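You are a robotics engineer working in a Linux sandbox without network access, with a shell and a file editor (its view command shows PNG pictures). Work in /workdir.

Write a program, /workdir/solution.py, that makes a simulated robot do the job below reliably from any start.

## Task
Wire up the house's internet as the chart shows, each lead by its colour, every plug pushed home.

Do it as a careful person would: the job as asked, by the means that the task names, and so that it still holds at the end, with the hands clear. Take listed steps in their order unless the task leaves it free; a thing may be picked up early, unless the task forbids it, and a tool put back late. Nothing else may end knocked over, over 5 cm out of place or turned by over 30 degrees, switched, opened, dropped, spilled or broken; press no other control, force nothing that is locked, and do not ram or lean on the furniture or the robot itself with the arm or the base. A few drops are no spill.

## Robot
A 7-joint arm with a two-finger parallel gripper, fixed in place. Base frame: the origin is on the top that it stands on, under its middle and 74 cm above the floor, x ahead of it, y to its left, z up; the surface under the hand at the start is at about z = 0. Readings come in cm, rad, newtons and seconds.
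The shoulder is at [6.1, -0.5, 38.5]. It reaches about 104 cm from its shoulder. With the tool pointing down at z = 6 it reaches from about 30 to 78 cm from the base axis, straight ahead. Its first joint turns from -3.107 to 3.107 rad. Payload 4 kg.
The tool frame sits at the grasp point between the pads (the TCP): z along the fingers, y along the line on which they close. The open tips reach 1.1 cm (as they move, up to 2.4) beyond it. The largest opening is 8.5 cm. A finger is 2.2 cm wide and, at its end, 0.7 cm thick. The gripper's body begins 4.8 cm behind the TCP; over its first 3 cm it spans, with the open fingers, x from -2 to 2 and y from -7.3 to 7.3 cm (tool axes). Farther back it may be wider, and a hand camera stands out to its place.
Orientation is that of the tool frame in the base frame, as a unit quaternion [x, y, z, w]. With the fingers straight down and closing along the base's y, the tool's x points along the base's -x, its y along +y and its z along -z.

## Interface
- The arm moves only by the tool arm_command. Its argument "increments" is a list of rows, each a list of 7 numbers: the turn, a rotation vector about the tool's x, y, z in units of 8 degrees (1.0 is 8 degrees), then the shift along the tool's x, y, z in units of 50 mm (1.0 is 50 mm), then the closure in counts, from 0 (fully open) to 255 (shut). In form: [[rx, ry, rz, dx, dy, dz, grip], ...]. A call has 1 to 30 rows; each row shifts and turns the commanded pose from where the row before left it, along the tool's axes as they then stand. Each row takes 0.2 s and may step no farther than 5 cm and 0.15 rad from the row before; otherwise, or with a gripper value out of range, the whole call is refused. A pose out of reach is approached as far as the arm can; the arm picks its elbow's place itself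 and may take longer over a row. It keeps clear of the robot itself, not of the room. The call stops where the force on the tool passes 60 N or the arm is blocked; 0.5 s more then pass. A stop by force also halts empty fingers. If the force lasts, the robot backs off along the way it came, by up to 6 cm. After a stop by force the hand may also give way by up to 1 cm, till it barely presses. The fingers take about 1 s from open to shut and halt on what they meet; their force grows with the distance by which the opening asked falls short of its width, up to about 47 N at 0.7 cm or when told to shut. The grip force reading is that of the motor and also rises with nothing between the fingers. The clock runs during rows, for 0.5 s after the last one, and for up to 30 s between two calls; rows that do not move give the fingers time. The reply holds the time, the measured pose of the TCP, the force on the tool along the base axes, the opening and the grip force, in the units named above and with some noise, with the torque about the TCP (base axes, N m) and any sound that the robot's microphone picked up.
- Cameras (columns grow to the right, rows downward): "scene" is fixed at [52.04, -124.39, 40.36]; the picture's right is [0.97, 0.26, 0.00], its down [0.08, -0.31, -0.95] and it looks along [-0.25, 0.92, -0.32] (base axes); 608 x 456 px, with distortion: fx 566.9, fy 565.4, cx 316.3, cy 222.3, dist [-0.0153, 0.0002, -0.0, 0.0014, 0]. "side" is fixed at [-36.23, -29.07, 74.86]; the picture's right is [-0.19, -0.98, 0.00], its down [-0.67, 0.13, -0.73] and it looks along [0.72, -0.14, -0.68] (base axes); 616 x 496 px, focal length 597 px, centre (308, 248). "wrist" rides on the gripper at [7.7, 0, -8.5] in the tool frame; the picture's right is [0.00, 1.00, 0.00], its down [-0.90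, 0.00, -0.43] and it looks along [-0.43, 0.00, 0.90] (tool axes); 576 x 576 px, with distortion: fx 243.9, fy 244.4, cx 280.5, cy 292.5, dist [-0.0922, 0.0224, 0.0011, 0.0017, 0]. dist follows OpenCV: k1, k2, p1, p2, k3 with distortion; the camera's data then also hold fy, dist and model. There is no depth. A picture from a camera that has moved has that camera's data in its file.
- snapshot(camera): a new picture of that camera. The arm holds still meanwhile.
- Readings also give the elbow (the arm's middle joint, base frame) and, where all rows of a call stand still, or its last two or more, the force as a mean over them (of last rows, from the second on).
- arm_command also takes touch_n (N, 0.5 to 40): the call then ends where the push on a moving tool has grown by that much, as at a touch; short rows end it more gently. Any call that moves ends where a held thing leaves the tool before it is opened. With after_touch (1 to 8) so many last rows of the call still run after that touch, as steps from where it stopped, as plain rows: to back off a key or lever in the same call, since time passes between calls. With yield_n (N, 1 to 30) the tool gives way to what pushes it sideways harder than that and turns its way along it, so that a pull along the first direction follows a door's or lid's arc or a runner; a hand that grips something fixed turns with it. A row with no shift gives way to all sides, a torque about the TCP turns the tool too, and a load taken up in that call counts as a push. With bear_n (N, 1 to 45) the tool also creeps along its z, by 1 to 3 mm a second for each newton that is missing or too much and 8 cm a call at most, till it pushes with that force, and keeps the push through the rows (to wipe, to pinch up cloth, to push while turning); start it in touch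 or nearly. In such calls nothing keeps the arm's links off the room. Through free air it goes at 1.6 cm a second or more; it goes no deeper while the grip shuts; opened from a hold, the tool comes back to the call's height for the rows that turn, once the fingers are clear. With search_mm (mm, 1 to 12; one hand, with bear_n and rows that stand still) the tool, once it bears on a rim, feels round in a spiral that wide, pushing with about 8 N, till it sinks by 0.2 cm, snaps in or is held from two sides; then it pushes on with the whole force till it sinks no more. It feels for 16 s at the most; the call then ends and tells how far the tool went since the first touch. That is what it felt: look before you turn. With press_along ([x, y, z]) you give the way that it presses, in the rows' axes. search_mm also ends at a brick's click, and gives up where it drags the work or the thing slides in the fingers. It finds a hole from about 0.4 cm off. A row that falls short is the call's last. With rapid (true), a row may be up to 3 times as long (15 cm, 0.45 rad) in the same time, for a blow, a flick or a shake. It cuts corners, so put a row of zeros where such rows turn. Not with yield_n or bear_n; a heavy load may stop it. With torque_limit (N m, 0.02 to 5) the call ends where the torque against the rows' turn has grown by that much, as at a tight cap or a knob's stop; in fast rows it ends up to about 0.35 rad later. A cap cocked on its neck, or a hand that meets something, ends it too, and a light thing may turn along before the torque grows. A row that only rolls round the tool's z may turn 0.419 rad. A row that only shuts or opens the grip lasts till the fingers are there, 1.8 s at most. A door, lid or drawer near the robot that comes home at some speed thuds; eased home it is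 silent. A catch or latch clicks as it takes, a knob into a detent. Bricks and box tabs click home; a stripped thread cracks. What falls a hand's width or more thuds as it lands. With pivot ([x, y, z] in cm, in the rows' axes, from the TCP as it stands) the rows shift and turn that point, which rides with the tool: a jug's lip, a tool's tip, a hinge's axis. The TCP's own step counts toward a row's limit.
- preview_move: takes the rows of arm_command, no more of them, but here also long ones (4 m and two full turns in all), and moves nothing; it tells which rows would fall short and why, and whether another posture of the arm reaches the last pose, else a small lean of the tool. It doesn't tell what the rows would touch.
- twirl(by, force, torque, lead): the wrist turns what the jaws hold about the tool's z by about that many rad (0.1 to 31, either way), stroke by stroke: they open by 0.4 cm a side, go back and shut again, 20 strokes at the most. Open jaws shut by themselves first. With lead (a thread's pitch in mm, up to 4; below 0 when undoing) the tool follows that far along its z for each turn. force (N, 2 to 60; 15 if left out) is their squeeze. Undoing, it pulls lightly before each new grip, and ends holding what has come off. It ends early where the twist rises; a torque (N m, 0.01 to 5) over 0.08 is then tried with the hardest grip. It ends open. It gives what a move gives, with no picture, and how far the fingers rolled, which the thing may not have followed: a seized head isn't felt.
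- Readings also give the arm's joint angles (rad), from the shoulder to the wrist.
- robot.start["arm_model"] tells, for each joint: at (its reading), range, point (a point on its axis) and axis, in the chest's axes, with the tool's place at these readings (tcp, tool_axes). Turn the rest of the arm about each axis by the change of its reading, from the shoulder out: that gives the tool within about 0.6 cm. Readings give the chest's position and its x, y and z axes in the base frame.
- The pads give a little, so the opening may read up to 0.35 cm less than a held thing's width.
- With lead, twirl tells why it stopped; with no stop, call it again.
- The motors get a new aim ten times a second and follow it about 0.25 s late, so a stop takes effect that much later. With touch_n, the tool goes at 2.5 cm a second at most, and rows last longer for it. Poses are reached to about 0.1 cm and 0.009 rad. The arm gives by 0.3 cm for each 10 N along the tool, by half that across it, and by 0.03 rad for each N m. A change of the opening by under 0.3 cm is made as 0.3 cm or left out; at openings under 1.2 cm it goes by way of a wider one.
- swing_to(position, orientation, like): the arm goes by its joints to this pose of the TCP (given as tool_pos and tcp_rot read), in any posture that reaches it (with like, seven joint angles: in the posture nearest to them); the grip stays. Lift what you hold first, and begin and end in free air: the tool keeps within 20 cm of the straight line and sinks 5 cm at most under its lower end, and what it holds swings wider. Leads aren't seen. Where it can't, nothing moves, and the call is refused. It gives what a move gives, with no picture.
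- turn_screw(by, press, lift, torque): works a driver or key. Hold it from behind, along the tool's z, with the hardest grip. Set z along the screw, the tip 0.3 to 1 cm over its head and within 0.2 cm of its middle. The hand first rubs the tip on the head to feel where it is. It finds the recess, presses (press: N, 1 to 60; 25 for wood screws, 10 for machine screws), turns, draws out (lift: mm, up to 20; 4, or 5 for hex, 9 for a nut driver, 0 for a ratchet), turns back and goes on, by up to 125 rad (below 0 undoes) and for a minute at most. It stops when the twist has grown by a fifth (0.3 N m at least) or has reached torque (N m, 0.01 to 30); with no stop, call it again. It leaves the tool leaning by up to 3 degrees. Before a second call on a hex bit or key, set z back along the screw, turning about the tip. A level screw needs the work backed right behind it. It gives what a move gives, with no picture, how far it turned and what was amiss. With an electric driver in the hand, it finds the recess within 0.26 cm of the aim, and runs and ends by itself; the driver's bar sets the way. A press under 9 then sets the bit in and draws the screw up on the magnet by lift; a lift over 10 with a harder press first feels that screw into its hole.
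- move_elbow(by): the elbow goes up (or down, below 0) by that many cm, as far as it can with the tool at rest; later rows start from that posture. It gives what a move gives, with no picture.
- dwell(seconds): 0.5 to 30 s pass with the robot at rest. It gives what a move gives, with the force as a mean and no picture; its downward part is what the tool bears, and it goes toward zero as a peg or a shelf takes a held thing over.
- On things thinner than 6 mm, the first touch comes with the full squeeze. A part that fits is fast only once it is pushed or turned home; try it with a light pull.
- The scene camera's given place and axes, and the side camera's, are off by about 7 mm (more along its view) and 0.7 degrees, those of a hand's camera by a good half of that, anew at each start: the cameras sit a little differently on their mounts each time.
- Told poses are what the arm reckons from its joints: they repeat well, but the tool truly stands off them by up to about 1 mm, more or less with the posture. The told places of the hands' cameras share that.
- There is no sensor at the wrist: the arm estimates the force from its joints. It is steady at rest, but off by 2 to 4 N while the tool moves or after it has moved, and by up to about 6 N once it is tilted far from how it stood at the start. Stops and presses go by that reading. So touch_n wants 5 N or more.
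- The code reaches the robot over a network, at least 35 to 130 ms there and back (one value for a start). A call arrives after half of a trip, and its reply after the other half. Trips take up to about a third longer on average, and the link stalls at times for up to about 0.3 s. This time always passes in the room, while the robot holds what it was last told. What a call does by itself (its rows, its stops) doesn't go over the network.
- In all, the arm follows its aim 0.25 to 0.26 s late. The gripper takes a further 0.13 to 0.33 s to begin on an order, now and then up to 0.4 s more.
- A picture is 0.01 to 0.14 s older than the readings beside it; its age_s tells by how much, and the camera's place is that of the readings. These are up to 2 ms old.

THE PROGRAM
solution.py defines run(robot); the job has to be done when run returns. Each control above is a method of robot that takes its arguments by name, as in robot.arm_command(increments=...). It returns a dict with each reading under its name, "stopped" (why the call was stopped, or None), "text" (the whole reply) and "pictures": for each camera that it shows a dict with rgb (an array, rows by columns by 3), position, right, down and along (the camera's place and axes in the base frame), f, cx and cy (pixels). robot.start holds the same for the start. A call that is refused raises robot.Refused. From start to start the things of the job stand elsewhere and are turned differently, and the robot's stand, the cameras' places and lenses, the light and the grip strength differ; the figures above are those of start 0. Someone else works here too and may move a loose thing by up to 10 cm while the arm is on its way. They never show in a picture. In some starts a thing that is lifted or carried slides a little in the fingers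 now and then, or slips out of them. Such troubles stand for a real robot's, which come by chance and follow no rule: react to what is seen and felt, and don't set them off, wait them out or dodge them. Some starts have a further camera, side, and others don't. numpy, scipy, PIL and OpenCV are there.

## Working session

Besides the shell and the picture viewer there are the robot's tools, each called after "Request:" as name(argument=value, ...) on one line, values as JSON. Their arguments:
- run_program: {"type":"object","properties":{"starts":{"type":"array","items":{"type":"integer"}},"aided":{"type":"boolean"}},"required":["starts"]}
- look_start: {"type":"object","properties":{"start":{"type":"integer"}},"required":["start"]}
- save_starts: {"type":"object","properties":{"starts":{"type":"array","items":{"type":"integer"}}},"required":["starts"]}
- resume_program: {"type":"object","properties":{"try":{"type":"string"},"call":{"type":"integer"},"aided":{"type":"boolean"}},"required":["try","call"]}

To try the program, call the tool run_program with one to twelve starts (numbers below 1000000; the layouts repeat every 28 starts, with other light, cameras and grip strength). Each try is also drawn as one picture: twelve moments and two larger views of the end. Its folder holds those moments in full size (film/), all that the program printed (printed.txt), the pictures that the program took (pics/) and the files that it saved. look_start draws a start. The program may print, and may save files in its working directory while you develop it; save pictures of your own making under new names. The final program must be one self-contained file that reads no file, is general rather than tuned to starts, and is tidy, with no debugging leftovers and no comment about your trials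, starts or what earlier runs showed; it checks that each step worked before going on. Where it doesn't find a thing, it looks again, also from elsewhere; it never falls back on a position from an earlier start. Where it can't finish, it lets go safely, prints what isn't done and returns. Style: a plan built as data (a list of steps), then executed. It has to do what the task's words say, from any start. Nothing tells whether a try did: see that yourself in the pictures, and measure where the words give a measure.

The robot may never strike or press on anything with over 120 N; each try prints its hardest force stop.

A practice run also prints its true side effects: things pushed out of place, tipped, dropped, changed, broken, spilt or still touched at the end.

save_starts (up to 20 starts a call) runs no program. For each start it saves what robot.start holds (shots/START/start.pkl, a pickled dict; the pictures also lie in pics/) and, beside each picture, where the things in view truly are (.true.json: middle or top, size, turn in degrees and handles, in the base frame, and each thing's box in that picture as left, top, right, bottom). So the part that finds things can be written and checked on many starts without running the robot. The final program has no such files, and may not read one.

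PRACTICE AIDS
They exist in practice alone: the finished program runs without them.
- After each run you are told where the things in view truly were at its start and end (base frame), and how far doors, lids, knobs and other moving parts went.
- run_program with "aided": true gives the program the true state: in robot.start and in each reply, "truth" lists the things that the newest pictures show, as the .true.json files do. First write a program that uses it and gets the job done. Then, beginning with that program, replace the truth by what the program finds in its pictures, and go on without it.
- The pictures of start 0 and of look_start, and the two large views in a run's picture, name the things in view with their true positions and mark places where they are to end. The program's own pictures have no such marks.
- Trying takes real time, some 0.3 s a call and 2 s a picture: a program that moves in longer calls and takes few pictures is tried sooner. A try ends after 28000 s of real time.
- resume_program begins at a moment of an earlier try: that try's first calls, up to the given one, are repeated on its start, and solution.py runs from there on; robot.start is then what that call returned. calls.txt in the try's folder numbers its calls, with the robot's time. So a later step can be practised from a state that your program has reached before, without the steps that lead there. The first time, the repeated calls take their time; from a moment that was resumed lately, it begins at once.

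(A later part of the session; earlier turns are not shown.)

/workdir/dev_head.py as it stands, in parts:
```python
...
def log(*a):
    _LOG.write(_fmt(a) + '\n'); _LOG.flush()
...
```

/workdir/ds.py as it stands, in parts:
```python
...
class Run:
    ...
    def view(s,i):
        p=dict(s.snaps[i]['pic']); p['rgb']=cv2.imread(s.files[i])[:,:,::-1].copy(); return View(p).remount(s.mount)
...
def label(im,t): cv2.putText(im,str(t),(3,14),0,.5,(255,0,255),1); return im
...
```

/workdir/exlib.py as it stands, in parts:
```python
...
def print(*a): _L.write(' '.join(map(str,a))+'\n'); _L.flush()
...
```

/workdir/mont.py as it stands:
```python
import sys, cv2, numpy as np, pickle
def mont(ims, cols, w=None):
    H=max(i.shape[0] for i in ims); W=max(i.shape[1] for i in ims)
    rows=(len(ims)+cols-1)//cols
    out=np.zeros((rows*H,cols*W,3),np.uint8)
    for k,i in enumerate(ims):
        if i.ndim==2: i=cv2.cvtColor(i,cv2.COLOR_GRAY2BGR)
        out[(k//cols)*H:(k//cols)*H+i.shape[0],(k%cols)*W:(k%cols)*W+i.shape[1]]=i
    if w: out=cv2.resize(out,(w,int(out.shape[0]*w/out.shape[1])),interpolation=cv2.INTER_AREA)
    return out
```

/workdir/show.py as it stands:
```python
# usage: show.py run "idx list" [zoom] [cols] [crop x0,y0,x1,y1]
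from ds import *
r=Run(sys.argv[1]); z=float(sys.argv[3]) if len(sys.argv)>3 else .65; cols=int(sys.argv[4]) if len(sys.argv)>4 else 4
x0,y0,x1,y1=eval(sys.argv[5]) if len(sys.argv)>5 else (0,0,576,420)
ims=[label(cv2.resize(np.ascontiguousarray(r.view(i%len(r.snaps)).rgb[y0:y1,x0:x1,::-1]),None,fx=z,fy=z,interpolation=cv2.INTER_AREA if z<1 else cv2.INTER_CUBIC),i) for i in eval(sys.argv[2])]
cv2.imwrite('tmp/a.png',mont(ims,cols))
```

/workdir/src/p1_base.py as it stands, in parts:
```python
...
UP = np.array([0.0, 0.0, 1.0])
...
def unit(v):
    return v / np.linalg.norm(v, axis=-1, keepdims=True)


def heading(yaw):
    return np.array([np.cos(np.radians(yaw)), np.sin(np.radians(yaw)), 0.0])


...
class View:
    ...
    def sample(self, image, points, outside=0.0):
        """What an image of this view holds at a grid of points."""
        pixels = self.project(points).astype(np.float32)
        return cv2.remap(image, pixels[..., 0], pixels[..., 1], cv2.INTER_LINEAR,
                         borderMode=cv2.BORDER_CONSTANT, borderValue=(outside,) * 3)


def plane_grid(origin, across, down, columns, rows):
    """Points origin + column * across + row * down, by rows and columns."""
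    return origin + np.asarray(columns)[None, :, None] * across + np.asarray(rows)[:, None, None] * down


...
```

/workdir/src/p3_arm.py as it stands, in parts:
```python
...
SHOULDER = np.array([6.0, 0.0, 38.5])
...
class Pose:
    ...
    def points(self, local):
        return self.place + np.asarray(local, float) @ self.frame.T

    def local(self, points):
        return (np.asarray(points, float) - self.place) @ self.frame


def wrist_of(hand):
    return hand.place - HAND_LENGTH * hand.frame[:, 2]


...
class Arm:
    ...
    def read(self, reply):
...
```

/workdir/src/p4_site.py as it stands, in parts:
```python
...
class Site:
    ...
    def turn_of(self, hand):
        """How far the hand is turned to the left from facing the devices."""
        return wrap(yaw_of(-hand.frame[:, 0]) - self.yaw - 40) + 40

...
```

```bash
cd /workdir && python - <<'E'
from ds import *
for d in sorted(glob.glob('runs/014_*')):
    r=Run(d); prev=None; out=[]
    for c in r.rec['calls']:
        j=np.array(c[7])
        if prev is not None and abs(j[4])>1.0 and abs(prev[7][4])<=1.0 and c[0]>5: out.append('%d%s(j5 %.1f>%.1f j6 %.1f>%.1f)'%(c[0],c[1][0],prev[7][4],j[4],prev[7][5],j[5]))
        prev=c
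    J=np.array([c[7] for c in r.rec['calls']])
    print(d[9:],'flipped share %.2f'%np.mean(np.abs(J[:,4])>1.6),' '.join(out[:4]),len(out))
r=Run('014_start13')
for c in r.rec['calls']:
    h=Pose(np.array(c[3]),Rotation.from_quat(c[4]).as_matrix()); w=wrist_of(h); ac=unit(np.cross(UP,w-SHOULDER))
    if c[0]>470 and c[0]%3==0 and c[0]<560: print(c[0],c[1][:4],np.round(r.site.pose.local(h.place)).astype(int),'turn',round(r.site.turn_of(h)),'lean',np.round(-h.frame[:,2]@r.site.pose.frame,1)[:2],'R',round(np.linalg.norm(w-SHOULDER)),np.round(c[7],1),'el',round((np.array(c[8])-SHOULDER)@ac))
E
```

```text
start0 flipped share 0.00 332m(j5 0.0>-1.2 j6 0.2>0.5) 372m(j5 -0.1>-1.2 j6 0.2>0.5) 449m(j5 -0.1>-1.4 j6 0.1>0.6) 492m(j5 -0.4>-1.3 j6 0.2>0.6) 7
start1 flipped share 0.00 900a(j5 -0.8>-1.3 j6 0.2>0.2) 1205a(j5 -0.2>-1.2 j6 0.9>0.2) 1281a(j5 1.0>1.1 j6 -0.4>-0.3) 1790a(j5 -0.1>-1.1 j6 0.9>0.1) 4
start12 flipped share 0.04 136m(j5 -0.2>1.1 j6 -0.1>-0.2) 311m(j5 0.1>-1.4 j6 0.0>0.2) 417a(j5 0.9>1.4 j6 -0.3>0.2) 3
start13 flipped share 0.25 129m(j5 -0.2>1.2 j6 -0.1>-0.2) 161m(j5 0.0>1.3 j6 -0.0>-0.2) 197m(j5 -0.3>1.1 j6 -0.0>-0.1) 310m(j5 0.5>-1.1 j6 0.2>0.3) 5
start15 flipped share 0.19 46m(j5 0.0>1.2 j6 -0.1>-0.2) 83m(j5 0.2>1.3 j6 -0.0>-0.2) 2
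start2 flipped share 0.00 13a(j5 -0.4>-1.1 j6 1.3>0.1) 1
start20 flipped share 0.00 125m(j5 -0.2>1.2 j6 -0.1>-0.2) 184m(j5 -0.1>1.2 j6 -0.1>-0.3) 450m(j5 -0.4>-1.3 j6 0.1>0.4) 604a(j5 -0.9>-1.0 j6 0.8>0.7) 7
start23 flipped share 0.05 150m(j5 -0.4>-1.0 j6 0.1>0.1) 336m(j5 -0.3>1.1 j6 -0.2>-0.4) 477m(j5 0.5>1.1 j6 -0.2>-0.4) 3
start25 flipped share 0.50 259m(j5 -0.4>-1.1 j6 0.3>0.4) 1
start3 flipped share 0.00 368a(j5 -1.0>-1.0 j6 0.7>0.7) 387a(j5 -0.9>-1.1 j6 0.6>-0.2) 429a(j5 0.8>1.1 j6 -0.1>0.7) 455m(j5 -0.3>-1.0 j6 0.1>0.1) 8
start7 flipped share 0.05 239m(j5 -0.6>-1.3 j6 0.2>0.4) 389a(j5 -0.6>-1.2 j6 0.5>0.0) 426m(j5 -0.3>1.5 j6 -0.0>-0.4) 3
start9 flipped share 0.08 83m(j5 0.4>-1.5 j6 0.0>0.4) 179m(j5 0.3>-1.2 j6 0.0>0.2) 349m(j5 0.1>-1.1 j6 0.1>0.2) 419m(j5 -0.2>1.3 j6 -0.1>-0.5) 4
477 move [-8 -4 13] turn 17 lean [-0.3 -0.6] R 27 [-1.1  0.8 -0.1  2.4 -1.1  0.6  0.8] el -4
480 arm_ [-4 -8  8] turn -28 lean [0. 0.] R 30 [-0.5  0.7 -0.2  2.3 -2.1 -0.2  0.4] el -5
483 arm_ [-4 -8  2] turn -28 lean [-0. -0.] R 31 [-0.2  0.9  0.2  2.3 -2.1  0.2  0.4] el 4
486 arm_ [ -8 -15   3] turn -28 lean [0. 0.] R 31 [-0.5  0.9  0.2  2.3 -2.   0.2  0.5] el 4
498 move [ -2 -11   9] turn -2 lean [ 0.4 -0.1] R 47 [-0.5  0.9 -0.2  1.8 -2.9 -0.9  1.7] el -5
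501 arm_ [-5 -3 12] turn 0 lean [ 0.  -0.1] R 29 [-0.5  0.6 -0.3  2.4 -2.7 -0.2  1.3] el -7
504 arm_ [-11  -9  13] turn 16 lean [-0.4 -0.6] R 31 [-1.9  1.2 -1.   2.3 -2.5 -0.6  2.2] el -25
513 arm_ [-7 -4  9] turn 0 lean [-0.  -0.2] R 28 [-0.7  0.7 -0.4  2.4 -2.3 -0.2  1.2] el -9
516 arm_ [-7 -4  6] turn 0 lean [-0.  -0.2] R 28 [-0.6  0.8 -0.2  2.4 -2.7  0.   1.6] el -5
519 arm_ [-7 -4  6] turn 0 lean [-0.  -0.2] R 28 [-0.6  0.8 -0.2  2.4 -2.7  0.   1.6] el -5
522 arm_ [-7 -4  6] turn -1 lean [-0.  -0.1] R 28 [-0.5  0.8 -0.2  2.4 -2.7  0.   1.5] el -5
525 arm_ [-7 -3  6] turn -3 lean [-0.  -0.1] R 27 [-0.3  0.8 -0.   2.5 -2.6  0.1  1.3] el -1
528 arm_ [-7 -1  6] turn -2 lean [-0.  -0.1] R 26 [-0.2  0.8 -0.   2.5 -2.6  0.1  1.2] el -1
531 arm_ [-7 -1 11] turn -2 lean [-0.  -0.1] R 26 [-0.4  0.6 -0.2  2.5 -2.6 -0.1  1.2] el -4
534 move [-13  -1  12] turn -2 lean [ 0.4 -0.1] R 34 [-0.4  0.7 -0.3  2.2 -2.9 -0.7  1.4] el -7
537 arm_ [-12  -6  16] turn -76 lean [-0.3 -0.6] R 28 [-1.9  1.1 -1.   2.4 -2.7 -0.5  0.9] el -24
546 move [-1 -3 17] turn -69 lean [-0.4 -0.4] R 27 [-1.4  0.9 -0.9  2.4 -2.8 -0.1  0.8] el -20
549 arm_ [11 -1 12] turn -2 lean [ 0.4 -0.1] R 57 [-0.5  1.2 -0.9  1.4 -2.5 -1.4  1.1] el -17
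```

```bash
cd /workdir && cat > lg.sh <<'E'
# usage: lg.sh run [from-regex] [n lines]
grep -v -e elbow -e ' -> ' -e 'move\] out' -e 'heard: snap$' -e 'inspect.* 0\.[01].* ok' -e 'inspect.* -0\..* ok' runs/$1/log.txt | python -c "
import sys,re
t=sys.stdin.read()
t=re.sub(r'\n  spotted (\d+) (.*)',lambda m:' ov'+m.group(1)+' '+re.sub(r'[\[\] ]|\.0\b','',m.group(2)),t)
t=re.sub(r'\n  for \(.*, .(\w+).\)',r' ->\1',t); t=re.sub(r'\n  (plug|cover|grip|took|spot|tug|held|felt|push|no snap|phantom|moved)',r' | \1',t)
t=re.sub(r'(?<=\d)\.0\b','',t).replace(', ',',').replace('out of reach,approached as far as the arm can','OOR').replace('(1 is at the shoulder)','').replace(' way 0 ',' ').replace('the ','').replace(' arm_]',']')
L=t.split('\n'); a=next((i for i,l in enumerate(L) if re.search(sys.argv[1],l)),0)
print('\n'.join(l[:330] for l in L[a:a+int(sys.argv[2])]))" "${2:-.}" "${3:-200}"
E
chmod +x lg.sh; ./lg.sh 014_start0; echo; ./lg.sh 014_start1 . 42
```

```text
grey t 38 snap 13 call 31 ov2 (0.81,2,-4),(0.75,10,-5),(0.5,14,3) ->106 | plug [9.73,-5.2,0.71] [-5,0,1] q 0.84 ok | grip 18 boot serves cost 1.05  
grey t 90 snap 20 call 66 ov2 (0.79,11,-6),(0.54,15,3) ->4 | plug [11.14,-6.68,0.72] [44,0,-1] q 0.9 ok | grip 0 body serves cost 0  
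blue t 131 snap 27 call 98 ov2 (0.85,24,-6),(0.84,18,-11),(0.48,20,-15) ->1 | plug [17.5,-11.04,0.73] [32,1,-0] q 0.9 ok | grip 0 body serves cost 0  
blue t 180 snap 34 call 133 ov2 (0.81,18,-5),(0.45,17,-9) ->102 | plug [17.76,-4.74,0.75] [-19,4,-0] q 0.91 ok | grip 0 body serves cost 0  
red t 223 snap 41 call 170 ov2 (0.92,38,-13),(0.92,30,-15),(0.53,42,-24) ->3 | plug [30.52,-14.9,0.76] [15,3,-3] q 0.93 ok | grip 16 boot serves cost 1   | push ended 0.07 21.28
    [206] tool went since first touch: [0.12,0.61,-0.15] | stopped in row 3: held thing left tool | felt [-0.33,0.6,-0.17] | push ended 2.39 -1.91 | no snap,gap None
  TROUBLE plug does not go in [3.5,-2.9,5.5]
red t 285 snap 49 call 214 ov4 (0.96,30,-12),(0.82,5,-3),(0.54,26,-15) ->101 | plug [30.13,-11.94,0.65] [-60,1,3] q 0.92 ok | cover 0.07 | grip [-12.4,-0.9] cable SHIFT cost 2.5   | tug [-11.61,-7.83,0] to [18.52,-19.76,0.73]
red t 326 snap 56 call 246 ov2 (0.92,18,-19),(0.81,8,-9),(0.57,4,-18) ->101 | plug [18.09,-19.25,0.74] [-53,1,2] q 0.92 ok | grip 0 body serves cost 0.05  
red t 375 snap 63 call 282 ov2 (0.85,7,-6),(0.55,8,-11) ->3 | plug [6.93,-5.88,0.75] [9,3,-3] q 0.77 ok | cover 3.63 | grip 25 boot serves cost 1.88 way 0.05 slide [-1.9  0.5]  | held [0.3,-0,-0.26] 2 TRUE d=[-0.19,0.03,0.32] yaw+2 tilt91
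green t 417 snap 70 call 317 ov2 (0.9,-8,-9),(0.89,-16,-8),(0.51,-16,-12) ->104 | plug [-7.86,-8.83,0.76] [-9,1,-1] q 0.9 ok | grip 0 body serves cost 0  
green t 478 snap 77 call 356 ov2 (0.92,-5,-10),(0.52,-1,-11) ->2 | plug [-5.1,-9.77,1.16] [68,9,-21] q 0.92 ok | cover 0.05 | grip 1 body serves cost 1.61 way 0.35   | took 1.73 | spot [18.9,-21] 25
    [383] stopped in row 13: touch
green t 528 snap 83 call 386 ov2 (0.91,17,-20),(0.53,34,-13) ->2 | plug [16.9,-20.27,0.76] [76,2,-3] q 0.92 ok | cover 0.23 | grip 0 body serves cost 0.43 slide [-0.5 -1.9] 
yellow t 587 snap 90 call 425 ov5 (0.7,-2,-7),(0.66,0,-7),(0.57,-49,-31) ->LAN | plug [-2,-6.89,0.69] [-25,0,4] q 0.63 ok | cover 0.67 | grip 19 boot serves cost 1.4 slide [-3.4 -0.9]  | push ended 0.22 21.28
    [469] tool went since first touch: [-0.21,-0.33,-0.06] | felt [0.08,-0.15,-0.09] | no snap,gap 1.18
  TROUBLE plug does not go in [-19,-5.4,5.4] | spot [-19.4,-10.5] 0
yellow t 686 snap 101 call 477 ov2 (0.97,-20,-10),(0.97,-4,-9),(0.61,-19,-15) ->WAN | plug [-3.51,-8.44,0.67] [-22,-0,2] q 0.82 ok | cover 0.17 | grip 0 body serves cost 0.18 slide [-1.4  1.4] 
yellow t 736 snap 108 call 515 ov2 (0.98,-20,-8),(0.59,-17,-13) ->LAN | plug [-20.54,-8.25,0.73] [30,0,-3] q 0.91 ok | grip 4 body serves cost 0.25  
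END seated 10 t 822.4 snaps 126


grey t 36 snap 13 call 31 ov2 (0.86,12,-9),(0.86,4,-9),(0.47,12,-14) ->106 | plug [12.12,-9.4,0.67] [-1,0,1] q 0.83 ok | grip 20 boot serves cost 1.16  
grey t 90 snap 20 call 69 ov2 (0.89,9,-9),(0.57,11,3) ->4 | plug [9.28,-9.27,0.72] [51,1,-4] q 0.9 ok | grip 0 body serves cost 0  
blue t 137 snap 27 call 106 ov2 (0.88,25,-10),(0.87,17,-10),(0.5,18,-14) ->1 | plug [17.35,-9.79,0.71] [8,-0,-3] q 0.89 ok | grip 0 body serves cost 0  
blue t 187 snap 34 call 141 ov2 (0.8,31,-2),(0.44,11,-14) ->102 | plug [30.73,-1.93,0.95] [-53,5,5] q 0.91 ok | cover 1.9 | grip [-5.7,0] cable SHIFT cost 2.22   | took 0.33 | tug [-13.38,-4.13,0] to [18.18,-7.6,0.72]
blue t 222 snap 39 call 166 ov12 (0.46,13,-13),(0.45,10,-13) ->102 | phantom 0.34
  TROUBLE plug is not where it was seen [9.4,-13.2,9.1]
blue t 271 snap 54 call 215 ov12 (0.46,10,-13),(0.35,8,-11) ->102 | phantom 0.32
  TROUBLE plug is not where it was seen [5.7,-13,9.2]
blue t 332 snap 69 call 265 ov12 (0.34,8,-11) ->102 | phantom 0.31
  TROUBLE plug is not where it was seen [4.2,-11.2,9.2]
blue t 391 snap 84 call 314 ov12 
  TROUBLE no loose plug is to be seen [-24.1,-26.6,25.6]
blue t 435 snap 96 call 354 ov12 
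  TROUBLE no loose plug is to be seen [-24.1,-26.5,25.7]
blue t 480 snap 108 call 395 ov12 
  TROUBLE no loose plug is to be seen [-24,-26.6,25.6]
blue t 524 snap 120 call 435 ov12 
  TROUBLE no loose plug is to be seen [-24,-26.6,25.7]
red t 568 snap 132 call 475 ov2 (0.95,37,-14),(0.76,33,-6),(0.57,29,-8) ->3 | plug [33.24,-5.46,0.75] [-69,2,-9] q 0.75 TRUE d=[0.06,0.16,-0.01] yaw+0 tilt90 | cover 0.61 | grip [-6.5,0.1] cable SHIFT cost 2.26   | tug [-10.34,-3.75,0] to [22.9,-9.2,0.72]
red t 611 snap 137 call 502 ov2 (0.96,36,-11),(0.88,28,-9),(0.57,31,-12) ->3 | plug [27.99,-9.11,0.7] [-80,2,3] q 0.8 ok | cover 0.38 | grip 19 boot serves cost 1.54 way 0.05 slide [-1.9  0.5]  | took 0.82 | spot [17.13,-19.5] -25
red t 654 snap 143 call 530 ov2 (0.96,35,-26),(0.87,24,-16),(0.74,16,-15) ->101 | plug [35.02,-25.65,0.97] [-117,-0,-33] q 0.93 ok | grip 59 boot SHIFT cost 2.25   | took 0.69
  TROUBLE there is no free place for plug [31.9,-24,3]
red t 688 snap 149 call 561 ov2 (0.97,35,-26),(0.86,24,-16),(0.74,17,-16) ->101 | plug [35.32,-25.43,1.12] [-116,3,-44] q 0.91 ok | grip 59 boot SHIFT cost 3   | took 0.43 | tug [-4.87,-1.14,0] to [30.82,-24.83,0.72]
red t 721 snap 155 call 588 ov2 (0.95,38,-15),(0.91,26,-15),(0.67,21,-16) ->3 | plug [25.59,-14.36,1.34] [-62,20,23] q 0.71 TRUE d=[-0.02,0.09,0.06] yaw-8 tilt69 | cover 0.22 | grip [-6.4,1.4] cable SHIFT cost 2.7 way 0.05   | tug [4.23,-10.15,0] to [24.12,-20.19,0.72]
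red t 758 snap 160 call 613 ov2 (0.93,36,-18),(0.89,29,-16),(0.55,26,-12) ->3 | plug [29.01,-16.46,1.76] [-131,26,54] q 0.77 TRUE d=[-0.13,-0.12,-0.17] yaw+28 tilt65 | grip [-7.2,-0.2] cable SHIFT cost 2.76   | took 0.33 | tug [-5.34,-9.62,0] to [23.73,-18.54,0.72]
red t 794 snap 165 call 641 ov2 (0.96,33,-12),(0.92,25,-22),(0.58,21,-16) ->101 | plug [32.61,-12.41,0.73] [-78,2,3] q 0.93 ok | grip 2 body serves cost 0.06  
red t 842 snap 172 call 673 ov2 (0.89,23,-18),(0.51,18,-13) ->3 | plug [22.45,-18.46,1.64] [-128,27,-33] q 0.94 TRUE d=[-0.06,0.02,-0.01] yaw+15 tilt63 | grip 59 boot SHIFT cost 2   | took 0.43 | tug [-7.48,-2.83,0] to [15.37,-19.12,0.72]
    [696] stopped in row 5: touch
red t 874 snap 178 call 699 ov2 (0.89,17,-22),(0.53,16,-15) ->3 | plug [17.63,-21.78,1.89] [-167,25,46] q 0.92 TRUE d=[-0.11,-0.18,-0.13] yaw+32 tilt63 | grip 49 boot SHIFT cost 2.05  
  TROUBLE there is no free place for plug [17.3,-20.1,5]
red t 905 snap 184 call 726 ov2 (0.9,18,-22),(0.55,16,-13) ->3 | plug [17.94,-21.53,1.69] [-166,19,45] q 0.93 TRUE d=[-0.17,-0.18,-0.14] yaw+28 tilt69 | grip 58 nose SHIFT cost 2.1   | took 0.79
  TROUBLE there is no free place for plug [18.5,-23.8,3.1]
red t 933 snap 190 call 753 ov2 (0.91,18,-21),(0.53,17,-12) ->3 | plug [18.08,-21.1,1.66] [-166,20,43] q 0.93 TRUE d=[-0.09,-0.1,-0.13] yaw+31 tilt68 | grip [-5.1,-0.2] cable SHIFT cost 2.37 way 0.05   | took 0.36 | tug [7.16,3.56,0] to [20.84,-16.31,0.72]
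red t 966 snap 195 call 779 ov2 (0.94,24,-17),(0.68,19,-10) ->3 | plug [24.08,-17,1.18] [-145,14,33] q 0.92 TRUE d=[-0.15,0.13,0.18] yaw+12 tilt72 | grip 60 boot SHIFT cost 2.6  
  TROUBLE there is no free place for plug [22,-15.8,3.8]
red t 994 snap 201 call 806 ov2 (0.94,24,-17),(0.67,19,-10) ->3 | plug [24.1,-16.97,1.31] [-143,21,-40] q 0.93 TRUE d=[-0.13,0,0.12] yaw+13 tilt71 | grip 58 nose SHIFT cost 2.85  
    [826] stopped in row 11: touch
  TROUBLE fingers met something on their way down [25.5,-18.8,3.1]
red t 1018 snap 207 call 830 ov2 (0.94,24,-17),(0.7,19,-9) ->3 | plug [23.94,-16.78,1.26] [-146,15,29] q 0.92 TRUE d=[-0.19,0.1,0.09] yaw+17 tilt71 | grip 61 boot SHIFT cost 2.85  
  TROUBLE there is no free place for plug [22.3,-15.3,3.9]
red t 1046 snap 213 call 857 ov2 (0.94,24,-17),(0.68,19,-10) ->3 | plug [23.89,-16.85,1.25] [-146,16,26] q 0.92 TRUE d=[-0.11,0.12,0.13] yaw+15 tilt72 | grip [-11.9,0.6] cable SHIFT cost 3.38 way 0.17   | took 0.36 | tug [-10.61,-9.13,0] to [18.78,-15.85,0.72]
    [880] stopped in row 3: touch
```

```bash
cd /workdir && python show.py 014_start1 "[27,34,37,39,40,132,137,143,149,155,172,190]" 0.56 4 "(0,0,576,400)"
```

```text
(no output)
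```

View /workdir/tmp/a.png

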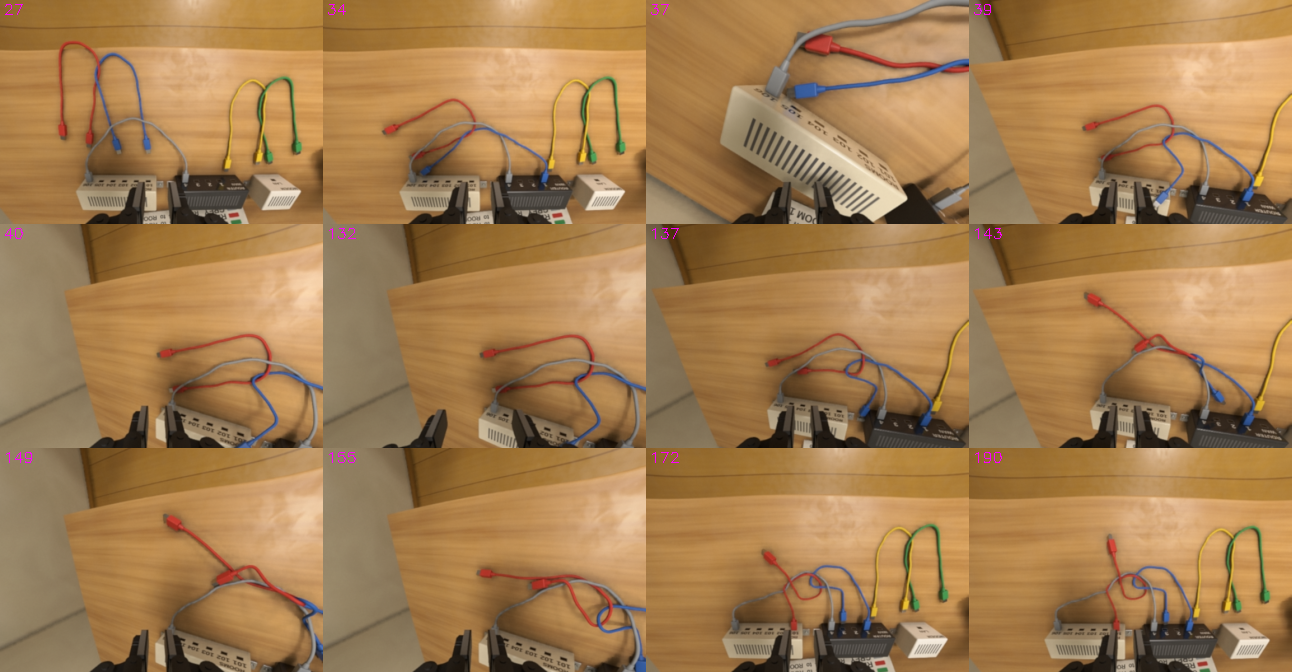

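```bash
cd /workdir && for s in 2 9 12 13; do echo "== $s"; ./lg.sh 014_start$s . 22 | grep -v -e OOR -e '^ *File' -e '^$' -e '^    [a-z~]' | cut -c1-290; done
```

```text
== 2
grey t 32 snap 11 call 27 ov2 (0.8,1,-9),(0.79,9,-6),(0.52,14,3) ->106 | plug [9.11,-6.87,0.65] [14,1,-0] q 0.88 ok | grip 23 boot serves cost 1.36  
grey t 86 snap 18 call 62 ov2 (0.88,9,-9),(0.55,14,3) ->4 | plug [8.6,-9.46,0.68] [50,3,-2] q 0.9 ok | grip 0 body serves cost 0  
blue t 133 snap 25 call 98 ov2 (0.86,17,-14),(0.79,23,-11),(0.48,19,-18) ->1 | plug [16.62,-13.74,0.77] [21,3,-1] q 0.84 ok | cover 0.22 | grip 28 body SHIFT cost 1.78 slide [1.4 1.4]  | spot [19.59,-10.5] 25
blue t 167 snap 31 call 125 ov2 (0.88,19,-11),(0.84,23,-10),(0.5,20,-15) ->1 | plug [19.3,-10.48,0.72] [9,3,-2] q 0.9 ok | grip 0 body serves cost 0.25  
blue t 218 snap 38 call 161 ov2 (0.85,29,-2),(0.47,26,-6) ->102 | plug [29.34,-2.04,0.82] [-49,4,2] q 0.92 ok | grip 59 boot SHIFT cost 2   | took 0.39 | tug [-7.5,-2.79,0] to [22.4,-5.74,0.71]
blue t 256 snap 44 call 187 ov2 (0.87,26,-2),(0.51,9,-12) ->102 | plug [25.86,-2.44,0.73] [-31,4,-1] q 0.92 ok | grip 2 body serves cost 0.07   | held [0,-0,0.06] 2 TRUE d=[-0.2,0.04,0.01] yaw+0 tilt91
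red t 300 snap 51 call 220 ov2 (0.97,34,-16),(0.73,32,-9),(0.56,29,-17) ->3 | plug [31.92,-8.49,0.75] [-79,1,2] q 0.84 ok | cover 0.51 | grip [-9.5,0.5] cable SHIFT cost 2.44 way 0.01   | tug [-13.84,-2.12,0] to [18.08,-10.61,0.71]
    [241] stopped in row 11: touch
  TROUBLE arm was stopped on its way: stopped in row 11: force on tool changed by as much as was asked;  [12.6,-11,5.8]
red t 339 snap 56 call 247 ov2 (0.95,27,-15),(0.94,23,-7),(0.57,21,-17) ->3 | plug [22.65,-7.46,0.87] [-71,8,4] q 0.94 ok | grip 0 body serves cost 0  
red t 396 snap 63 call 286 ov2 (0.93,34,-10),(0.55,29,-12) ->101 | plug [33.86,-9.54,0.72] [-61,1,4] q 0.91 ok | grip 4 body serves cost 0.25   | held [0,-0,0.06] 3 TRUE d=[0.16,-0.03,-0.15] yaw+0 tilt93
green t 446 snap 70 call 323 ov2 (0.93,-10,-17),(0.9,-18,-17),(0.55,-10,-22) ->104 | plug [-9.68,-17.1,0.77] [-1,3,-0] q 0.92 ok | cover 0.05 | grip 24 boot serves cost 1.59   | took 0.87 | held [0,-0,0.08] 5 ok | push ended 0.11 19.3
    [360] tool went since first touch: [0.41,0.81,0.02] | stopped in row 3: it sank and bears again,or is held from two sides | felt [-0.38,1,0.15]
    [366] stopped in row 3: arm was blocked | push ended 1.15 3.04 | no snap,gap -0.1
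green t 521 snap 78 call 370 ov2 (0.88,-5,-20),(0.52,1,-19) ->2 | plug [-4.51,-19.84,1.16] [94,5,-21] q 0.9 ok | cover 0.02
FATAL Traceback (most recent call last):
                     ~~~~~~~~~~~^^^^
== 9
grey t 36 snap 12 call 29 ov2 (0.88,10,-10),(0.87,2,-8),(0.49,2,-13) ->106 | plug [9.95,-9.98,0.65] [-10,1,2] q 0.84 ok | grip 0 body serves cost 0  
grey t 97 snap 19 call 68 ov2 (0.83,4,-12),(0.56,10,3) ->4 | plug [4.02,-11.94,0.89] [68,8,-7] q 0.91 ok | cover 0.1 | grip 0 body serves cost 0.18 slide [-0.  2.] 
blue t 149 snap 26 call 102 ov2 (0.74,16,-12),(0.73,22,-13),(0.46,15,-17) ->1 | plug [16.31,-11.91,0.63] [-18,-0,-0] q 0.85 ok | cover 0.06 | grip 0 body serves cost 0.18  
    [127] stopped in row 16: touch
  TROUBLE arm was stopped on its way: stopped in row 16: force on tool changed by as much as was asked;  [4.5,-8.6,9.2] | spot [3.11,-12] 0
    [130] stopped in row 3: touch
    [131] stopped in row 12: touch
blue t 197 snap 32 call 134 ov12 (0.76,22,-13),(0.45,20,-17),(0.35,6,-19) ->1 | phantom 0.29
  TROUBLE plug is not where it was seen [14.6,-16.1,8.5]
blue t 263 snap 47 call 184 ov12 (0.77,22,-13),(0.35,6,-20),(0.32,7,-15) ->102 | plug [21.99,-12.58,0.66] [-30,0,-0] q 0.79 ok | cover 0.36 | grip 17 boot serves cost 1.37 way 0.02 slide [3.5 0. ] 
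blue t 356 snap 64 call 253 ov12 (0.31,10,-17),(0.31,20,-21) ->1 | phantom 0.3
  TROUBLE plug is not where it was seen [5.6,-16.5,9.1]
blue t 423 snap 79 call 303 ov12 (0.31,20,-21),(0.3,22,-17) ->1 | phantom 0.27
  TROUBLE plug is not where it was seen [16,-20.5,9.2]
blue t 494 snap 94 call 354 ov12 (0.31,22,-17) ->1 | phantom 0.27
  TROUBLE plug is not where it was seen [17.9,-17.2,9.1]
blue t 554 snap 109 call 404 ov2 (0.7,4,-7),(0.41,6,-11) ->1 | plug [5.07,-7.66,2.52] [28,-7,-8] q 0.9 ok | cover 0.05 | grip 28 body SHIFT cost 1.76   | spot [3.56,-10.5] 0
blue t 594 snap 115 call 435
== 12
grey t 39 snap 13 call 31 ov2 (0.82,9,-5),(0.81,1,-5),(0.49,1,-9) ->106 | plug [9.44,-5.03,0.67] [6,1,1] q 0.87 ok | grip 0 body serves cost 0  
    [72] stopped in row 3: arm was blocked | push ended 1.27 4.7
    [74] tool went since first touch: [0.02,0.13,-0.01] | stopped in row 3: it sank and bears again,or is held from two sides | felt [-0.07,1.4,0.07]
    [81] heard: snap | stopped in row 3: arm was blocked
grey t 127 snap 20 call 84 ov2 (0.87,6,-8),(0.55,14,3) ->4 | plug [6.53,-8.35,0.72] [50,1,-2] q 0.9 ok | grip 0 body serves cost 0   | held [-0.01,0,0.12] 3 TRUE d=[0.08,0.02,-0.16] yaw+0 tilt90
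blue t 178 snap 27 call 121 ov2 (0.87,17,-9),(0.87,25,-6),(0.5,19,-14) ->1 | plug [17.14,-9.55,0.73] [21,1,-1] q 0.91 ok | grip 0 body serves cost 0  
blue t 232 snap 34 call 154 ov2 (0.82,19,-3),(0.46,17,-8) ->102 | plug [19.12,-3.36,0.7] [-27,2,1] q 0.89 ok | grip 0 body serves cost 0  
    [192] stopped in row 3: arm was blocked | push ended 1.04 4.5
    [194] tool went since first touch: [0.02,0.16,-0.01] | stopped in row 3: it sank and bears again,or is held from two sides | felt [-0.11,1.22,0.07]
    [202] stopped in row 3: arm was blocked | push ended 1.52 2.1 | no snap,gap 0.3
red t 314 snap 42 call 206 ov2 (0.93,38,-7),(0.78,30,-9),(0.54,39,-12) ->3 | plug [29.55,-9.14,0.72] [13,3,-2] q 0.77 ok | cover 0.7 | grip 28 body SHIFT cost 1.87 way 0.01 slide [-0.   3.5]  | spot [34.16,-12] 25
    [229] stopped in row 10: touch
  TROUBLE arm was stopped on its way: stopped in row 10: force on tool changed by as much as was asked;  [32.9,-10.3,8.7] | spot [33.37,-12] 25
red t 355 snap 48 call 236 ov2 (0.95,37,-8),(0.75,33,-11),(0.55,40,-13) ->3 | plug [33.3,-11.01,0.76] [20,2,-1] q 0.75 ok | cover 0.51 | grip [-4.5,-0.1] cable SHIFT cost 2.18   | took 0.36 | tug [-2.65,-7.55,0] to [33.18,-18.35,0.7]
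red t 390 snap 53 call 262 ov2 (0.92,37,-10),(0.91,29,-18),(0.54,33,-24) ->101 | plug [37.31,-10.15,0.71] [24,2,-2] q 0.92 ok | grip 18 boot serves cost 1.05  
red t 436 snap 60 call 296 ov2 (0.92,17,-15),(0.54,18,-20) ->3 | plug [16.38,-14.63,0.77] [18,1,0] q 0.89 ok | cover 1.43 | grip [-7.4,-0.9] cable SHIFT cost 2.3   | tug [7.95,-0.85,0] to [20.82,-18.69,0.7]
red t 473 snap 65 call 322 ov2 (0.93,19,-19),(0.52,24,-22) ->3 | plug [18.9,-19.22,0.82] [61,1,-11] q 0.92 ok | cover 0.02 | grip 0 body serves cost 0.07  
green t 529 snap 72 call 360 ov2 (0.9,-23,-11),(0.88,-16,-13),(0.51,-17,-17) ->104 | plug [-15.44,-12.4,0.64] [-13,1,0] q 0.9 ok | grip 0 body serves cost 0  
green t 594 snap 79 call 398 ov2 (0.9,-1,-15),(0.54,4,-16) ->2 | plug [-0.71,-15.05,0.9] [71,7,-5] q 0.93 ok | cover 0.57 | grip 29 nose SHIFT cost 2.08 slide [-2. -0.]  | spot [7.78,-12] 25
green t 642 snap 85 call 428 ov2 (0.88,8,-12),(0.54,29,-16) ->2
FATAL Traceback (most recent call last):
== 13
grey t 34 snap 12 call 29 ov2 (0.86,2,-4),(0.83,10,-4),(0.47,2,-8) ->106 | plug [10.03,-4.53,0.62] [-1,1,1] q 0.86 ok | grip 0 body serves cost 0  
    [66] stopped in row 3: arm was blocked | push ended 1.09 2.4
    [68] tool went since first touch: [0.04,0.14,0] | stopped in row 3: it sank and bears again,or is held from two sides | felt [0.01,1.22,0.12]
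    [75] stopped in row 3: arm was blocked | push ended 1.43 1.2 | no snap,gap 0.22
grey t 116 snap 20 call 79 ov2 (0.84,9,-7),(0.55,15,3) ->4 | plug [9.43,-7.12,0.73] [43,3,-1] q 0.9 ok | grip 0 body serves cost 0  
blue t 161 snap 27 call 114 ov2 (0.87,18,-14),(0.83,23,-13),(0.49,24,-17) ->1 | plug [18.26,-14.23,0.68] [8,1,-1] q 0.83 ok | cover 0.23 | grip 28 body SHIFT cost 1.78 slide [1.  1.7]  | spot [16.26,-19.5] 0
    [139] stopped in row 9: touch
  TROUBLE arm was stopped on its way: stopped in row 9: force on tool changed by as much as was asked; c [17.5,-14.9,9.3] | spot [16.2,-19.5] 0
blue t 206 snap 33 call 146 ov2 (0.89,15,-18),(0.79,23,-13),(0.51,16,-23) ->1 | plug [15.04,-17.97,0.75] [17,1,-1] q 0.91 ok | cover 0.07 | grip 0 body serves cost 0.46  
blue t 259 snap 40 call 182 ov2 (0.87,22,-12),(0.5,17,-14) ->102 | plug [21.96,-12.25,0.66] [-62,-0,2] q 0.91 ok | grip 0 body serves cost 0  
red t 309 snap 47 call 217 ov2 (0.94,32,-13),(0.92,39,-12),(0.56,32,-18) ->3 | plug [31.31,-12.9,0.71] [3,2,-2] q 0.92 ok | cover 0.02 | grip 0 body serves cost 0.07  
red t 361 snap 54 call 255 ov2 (0.76,28,-12),(0.55,22,-15) ->101 | plug [27.76,-12.57,0.76] [-62,2,1] q 0.7 ok | cover 0.85 | grip 3 body serves cost 1.34 way 0.11 slide [-2.5 -4.3] 
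green t 416 snap 61 call 295 ov2 (0.92,-7,-15),(0.89,-15,-17),(0.55,-6,-20) ->104 | plug [-7.33,-14.69,0.74] [20,2,-1] q 0.9 ok | grip 0 body serves cost 0  
    [334] stopped in row 3: arm was blocked | push ended 1.03 2.6
    [336] tool went since first touch: [0.04,0.15,0] | stopped in row 3: it sank and bears again,or is held from two sides | felt [-0.02,1.17,0.08]
    [343] stopped in row 3: arm was blocked | push ended 1.33 2.1 | no snap,gap 0.26
green t 508 snap 69 call 347 ov2 (0.92,-5,-19),(0.52,0,-19) ->2 | plug [-4.81,-19.17,1.18] [90,6,-29] q 0.92 ok | cover 0.02 | grip 1 body serves cost 0.25 way 0.03  
    [370] stopped in row 1: held thing left tool | took 0
  TROUBLE fingers closed on nothing [-4.3,-19.1,3.9]
green t 539 snap 75 call 374 ov2 (0.9,-5,-18),(0.52,0,-18) ->2 | plug [-4.68,-18.27,0.81] [88,4,-3] q 0.91 ok | cover 0.05 | grip 3 body serves cost 0.88 way 0.09  
yellow t 591 snap 82 call 413 ov4 (0.97,-7,-7),(0.72,-1,-6),(0.54,-5,-12) ->LAN | plug [-6.79,-6.76,0.71] [19,0,-3] q 0.92 ok | grip 6 body serves cost 0.49   | held [-0.02,-0,-0.49] 9 TRUE d=[-0.13,-0.06,0.45] yaw+0 tilt90 | push ended 0.11 25.21
    [456] tool went since first touch: [-0.07,1.08,-0.2] | stopped in row 3: it sank and bears again,or is held from two sides | felt [0.03,1.19,-0.15]
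```

```bash
cd /workdir && cat > tops.py <<'E'
# usage: tops.py "[(run,[snap idx of first overview,...])]" : stitched top views at the start of attempts
from ds import *
import re
def top(r,idx,z=0.6,cell=0.2):
    al,inw=np.arange(-36,52,cell),np.arange(7,-33,-cell)
    g=r.site.pose.points(plane_grid(z*UP,heading(0),heading(90),al,inw)); best=np.full(g.shape[:2],1e9); out=np.zeros(g.shape,np.uint8)
    for i in idx:
        v=r.view(i); d=np.linalg.norm(g-v.place,axis=2); ok=v.sample(np.ones(v.rgb.shape[:2],np.float32),g)>.99
        m=ok&(d<best); out[m]=v.sample(v.rgb,g)[m]; best[m]=d[m]
    out=np.clip(out*(200/np.percentile(out,85)),0,255).astype(np.uint8)
    return np.ascontiguousarray(out[:,:,::-1])
def attempts(r):
    t=open(r.d+'/log.txt').read()
    return [(m.group(1),int(m.group(2))) for m in re.finditer(r'^(\w+) t \d+ snap (\d+)',t,re.M)]
if __name__=='__main__':
    ims=[]
    for d,ks in eval(sys.argv[1]):
        r=Run(d); A=attempts(r)+[('end',len(r.snaps)-1)]
        for k in ks:
            c,i=A[k]; idx=[i,i+1] if c!='end' else [i]
            if k==0: idx=[i-3,i-2,i-1]
            ims.append(label(top(r,[j for j in idx if j<len(r.snaps)],cell=float(sys.argv[3]) if len(sys.argv)>3 else .2),'%s #%d %s'%(d[9:],k,c)))
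    cv2.imwrite('tmp/a.png',mont(ims,int(sys.argv[2]) if len(sys.argv)>2 else 3))
E
python tops.py "[('014_start%d'%s,[0]) for s in (0,1,2,3,7,9,12,13,15,20,23,25)]"
```

```text
(no output)
```

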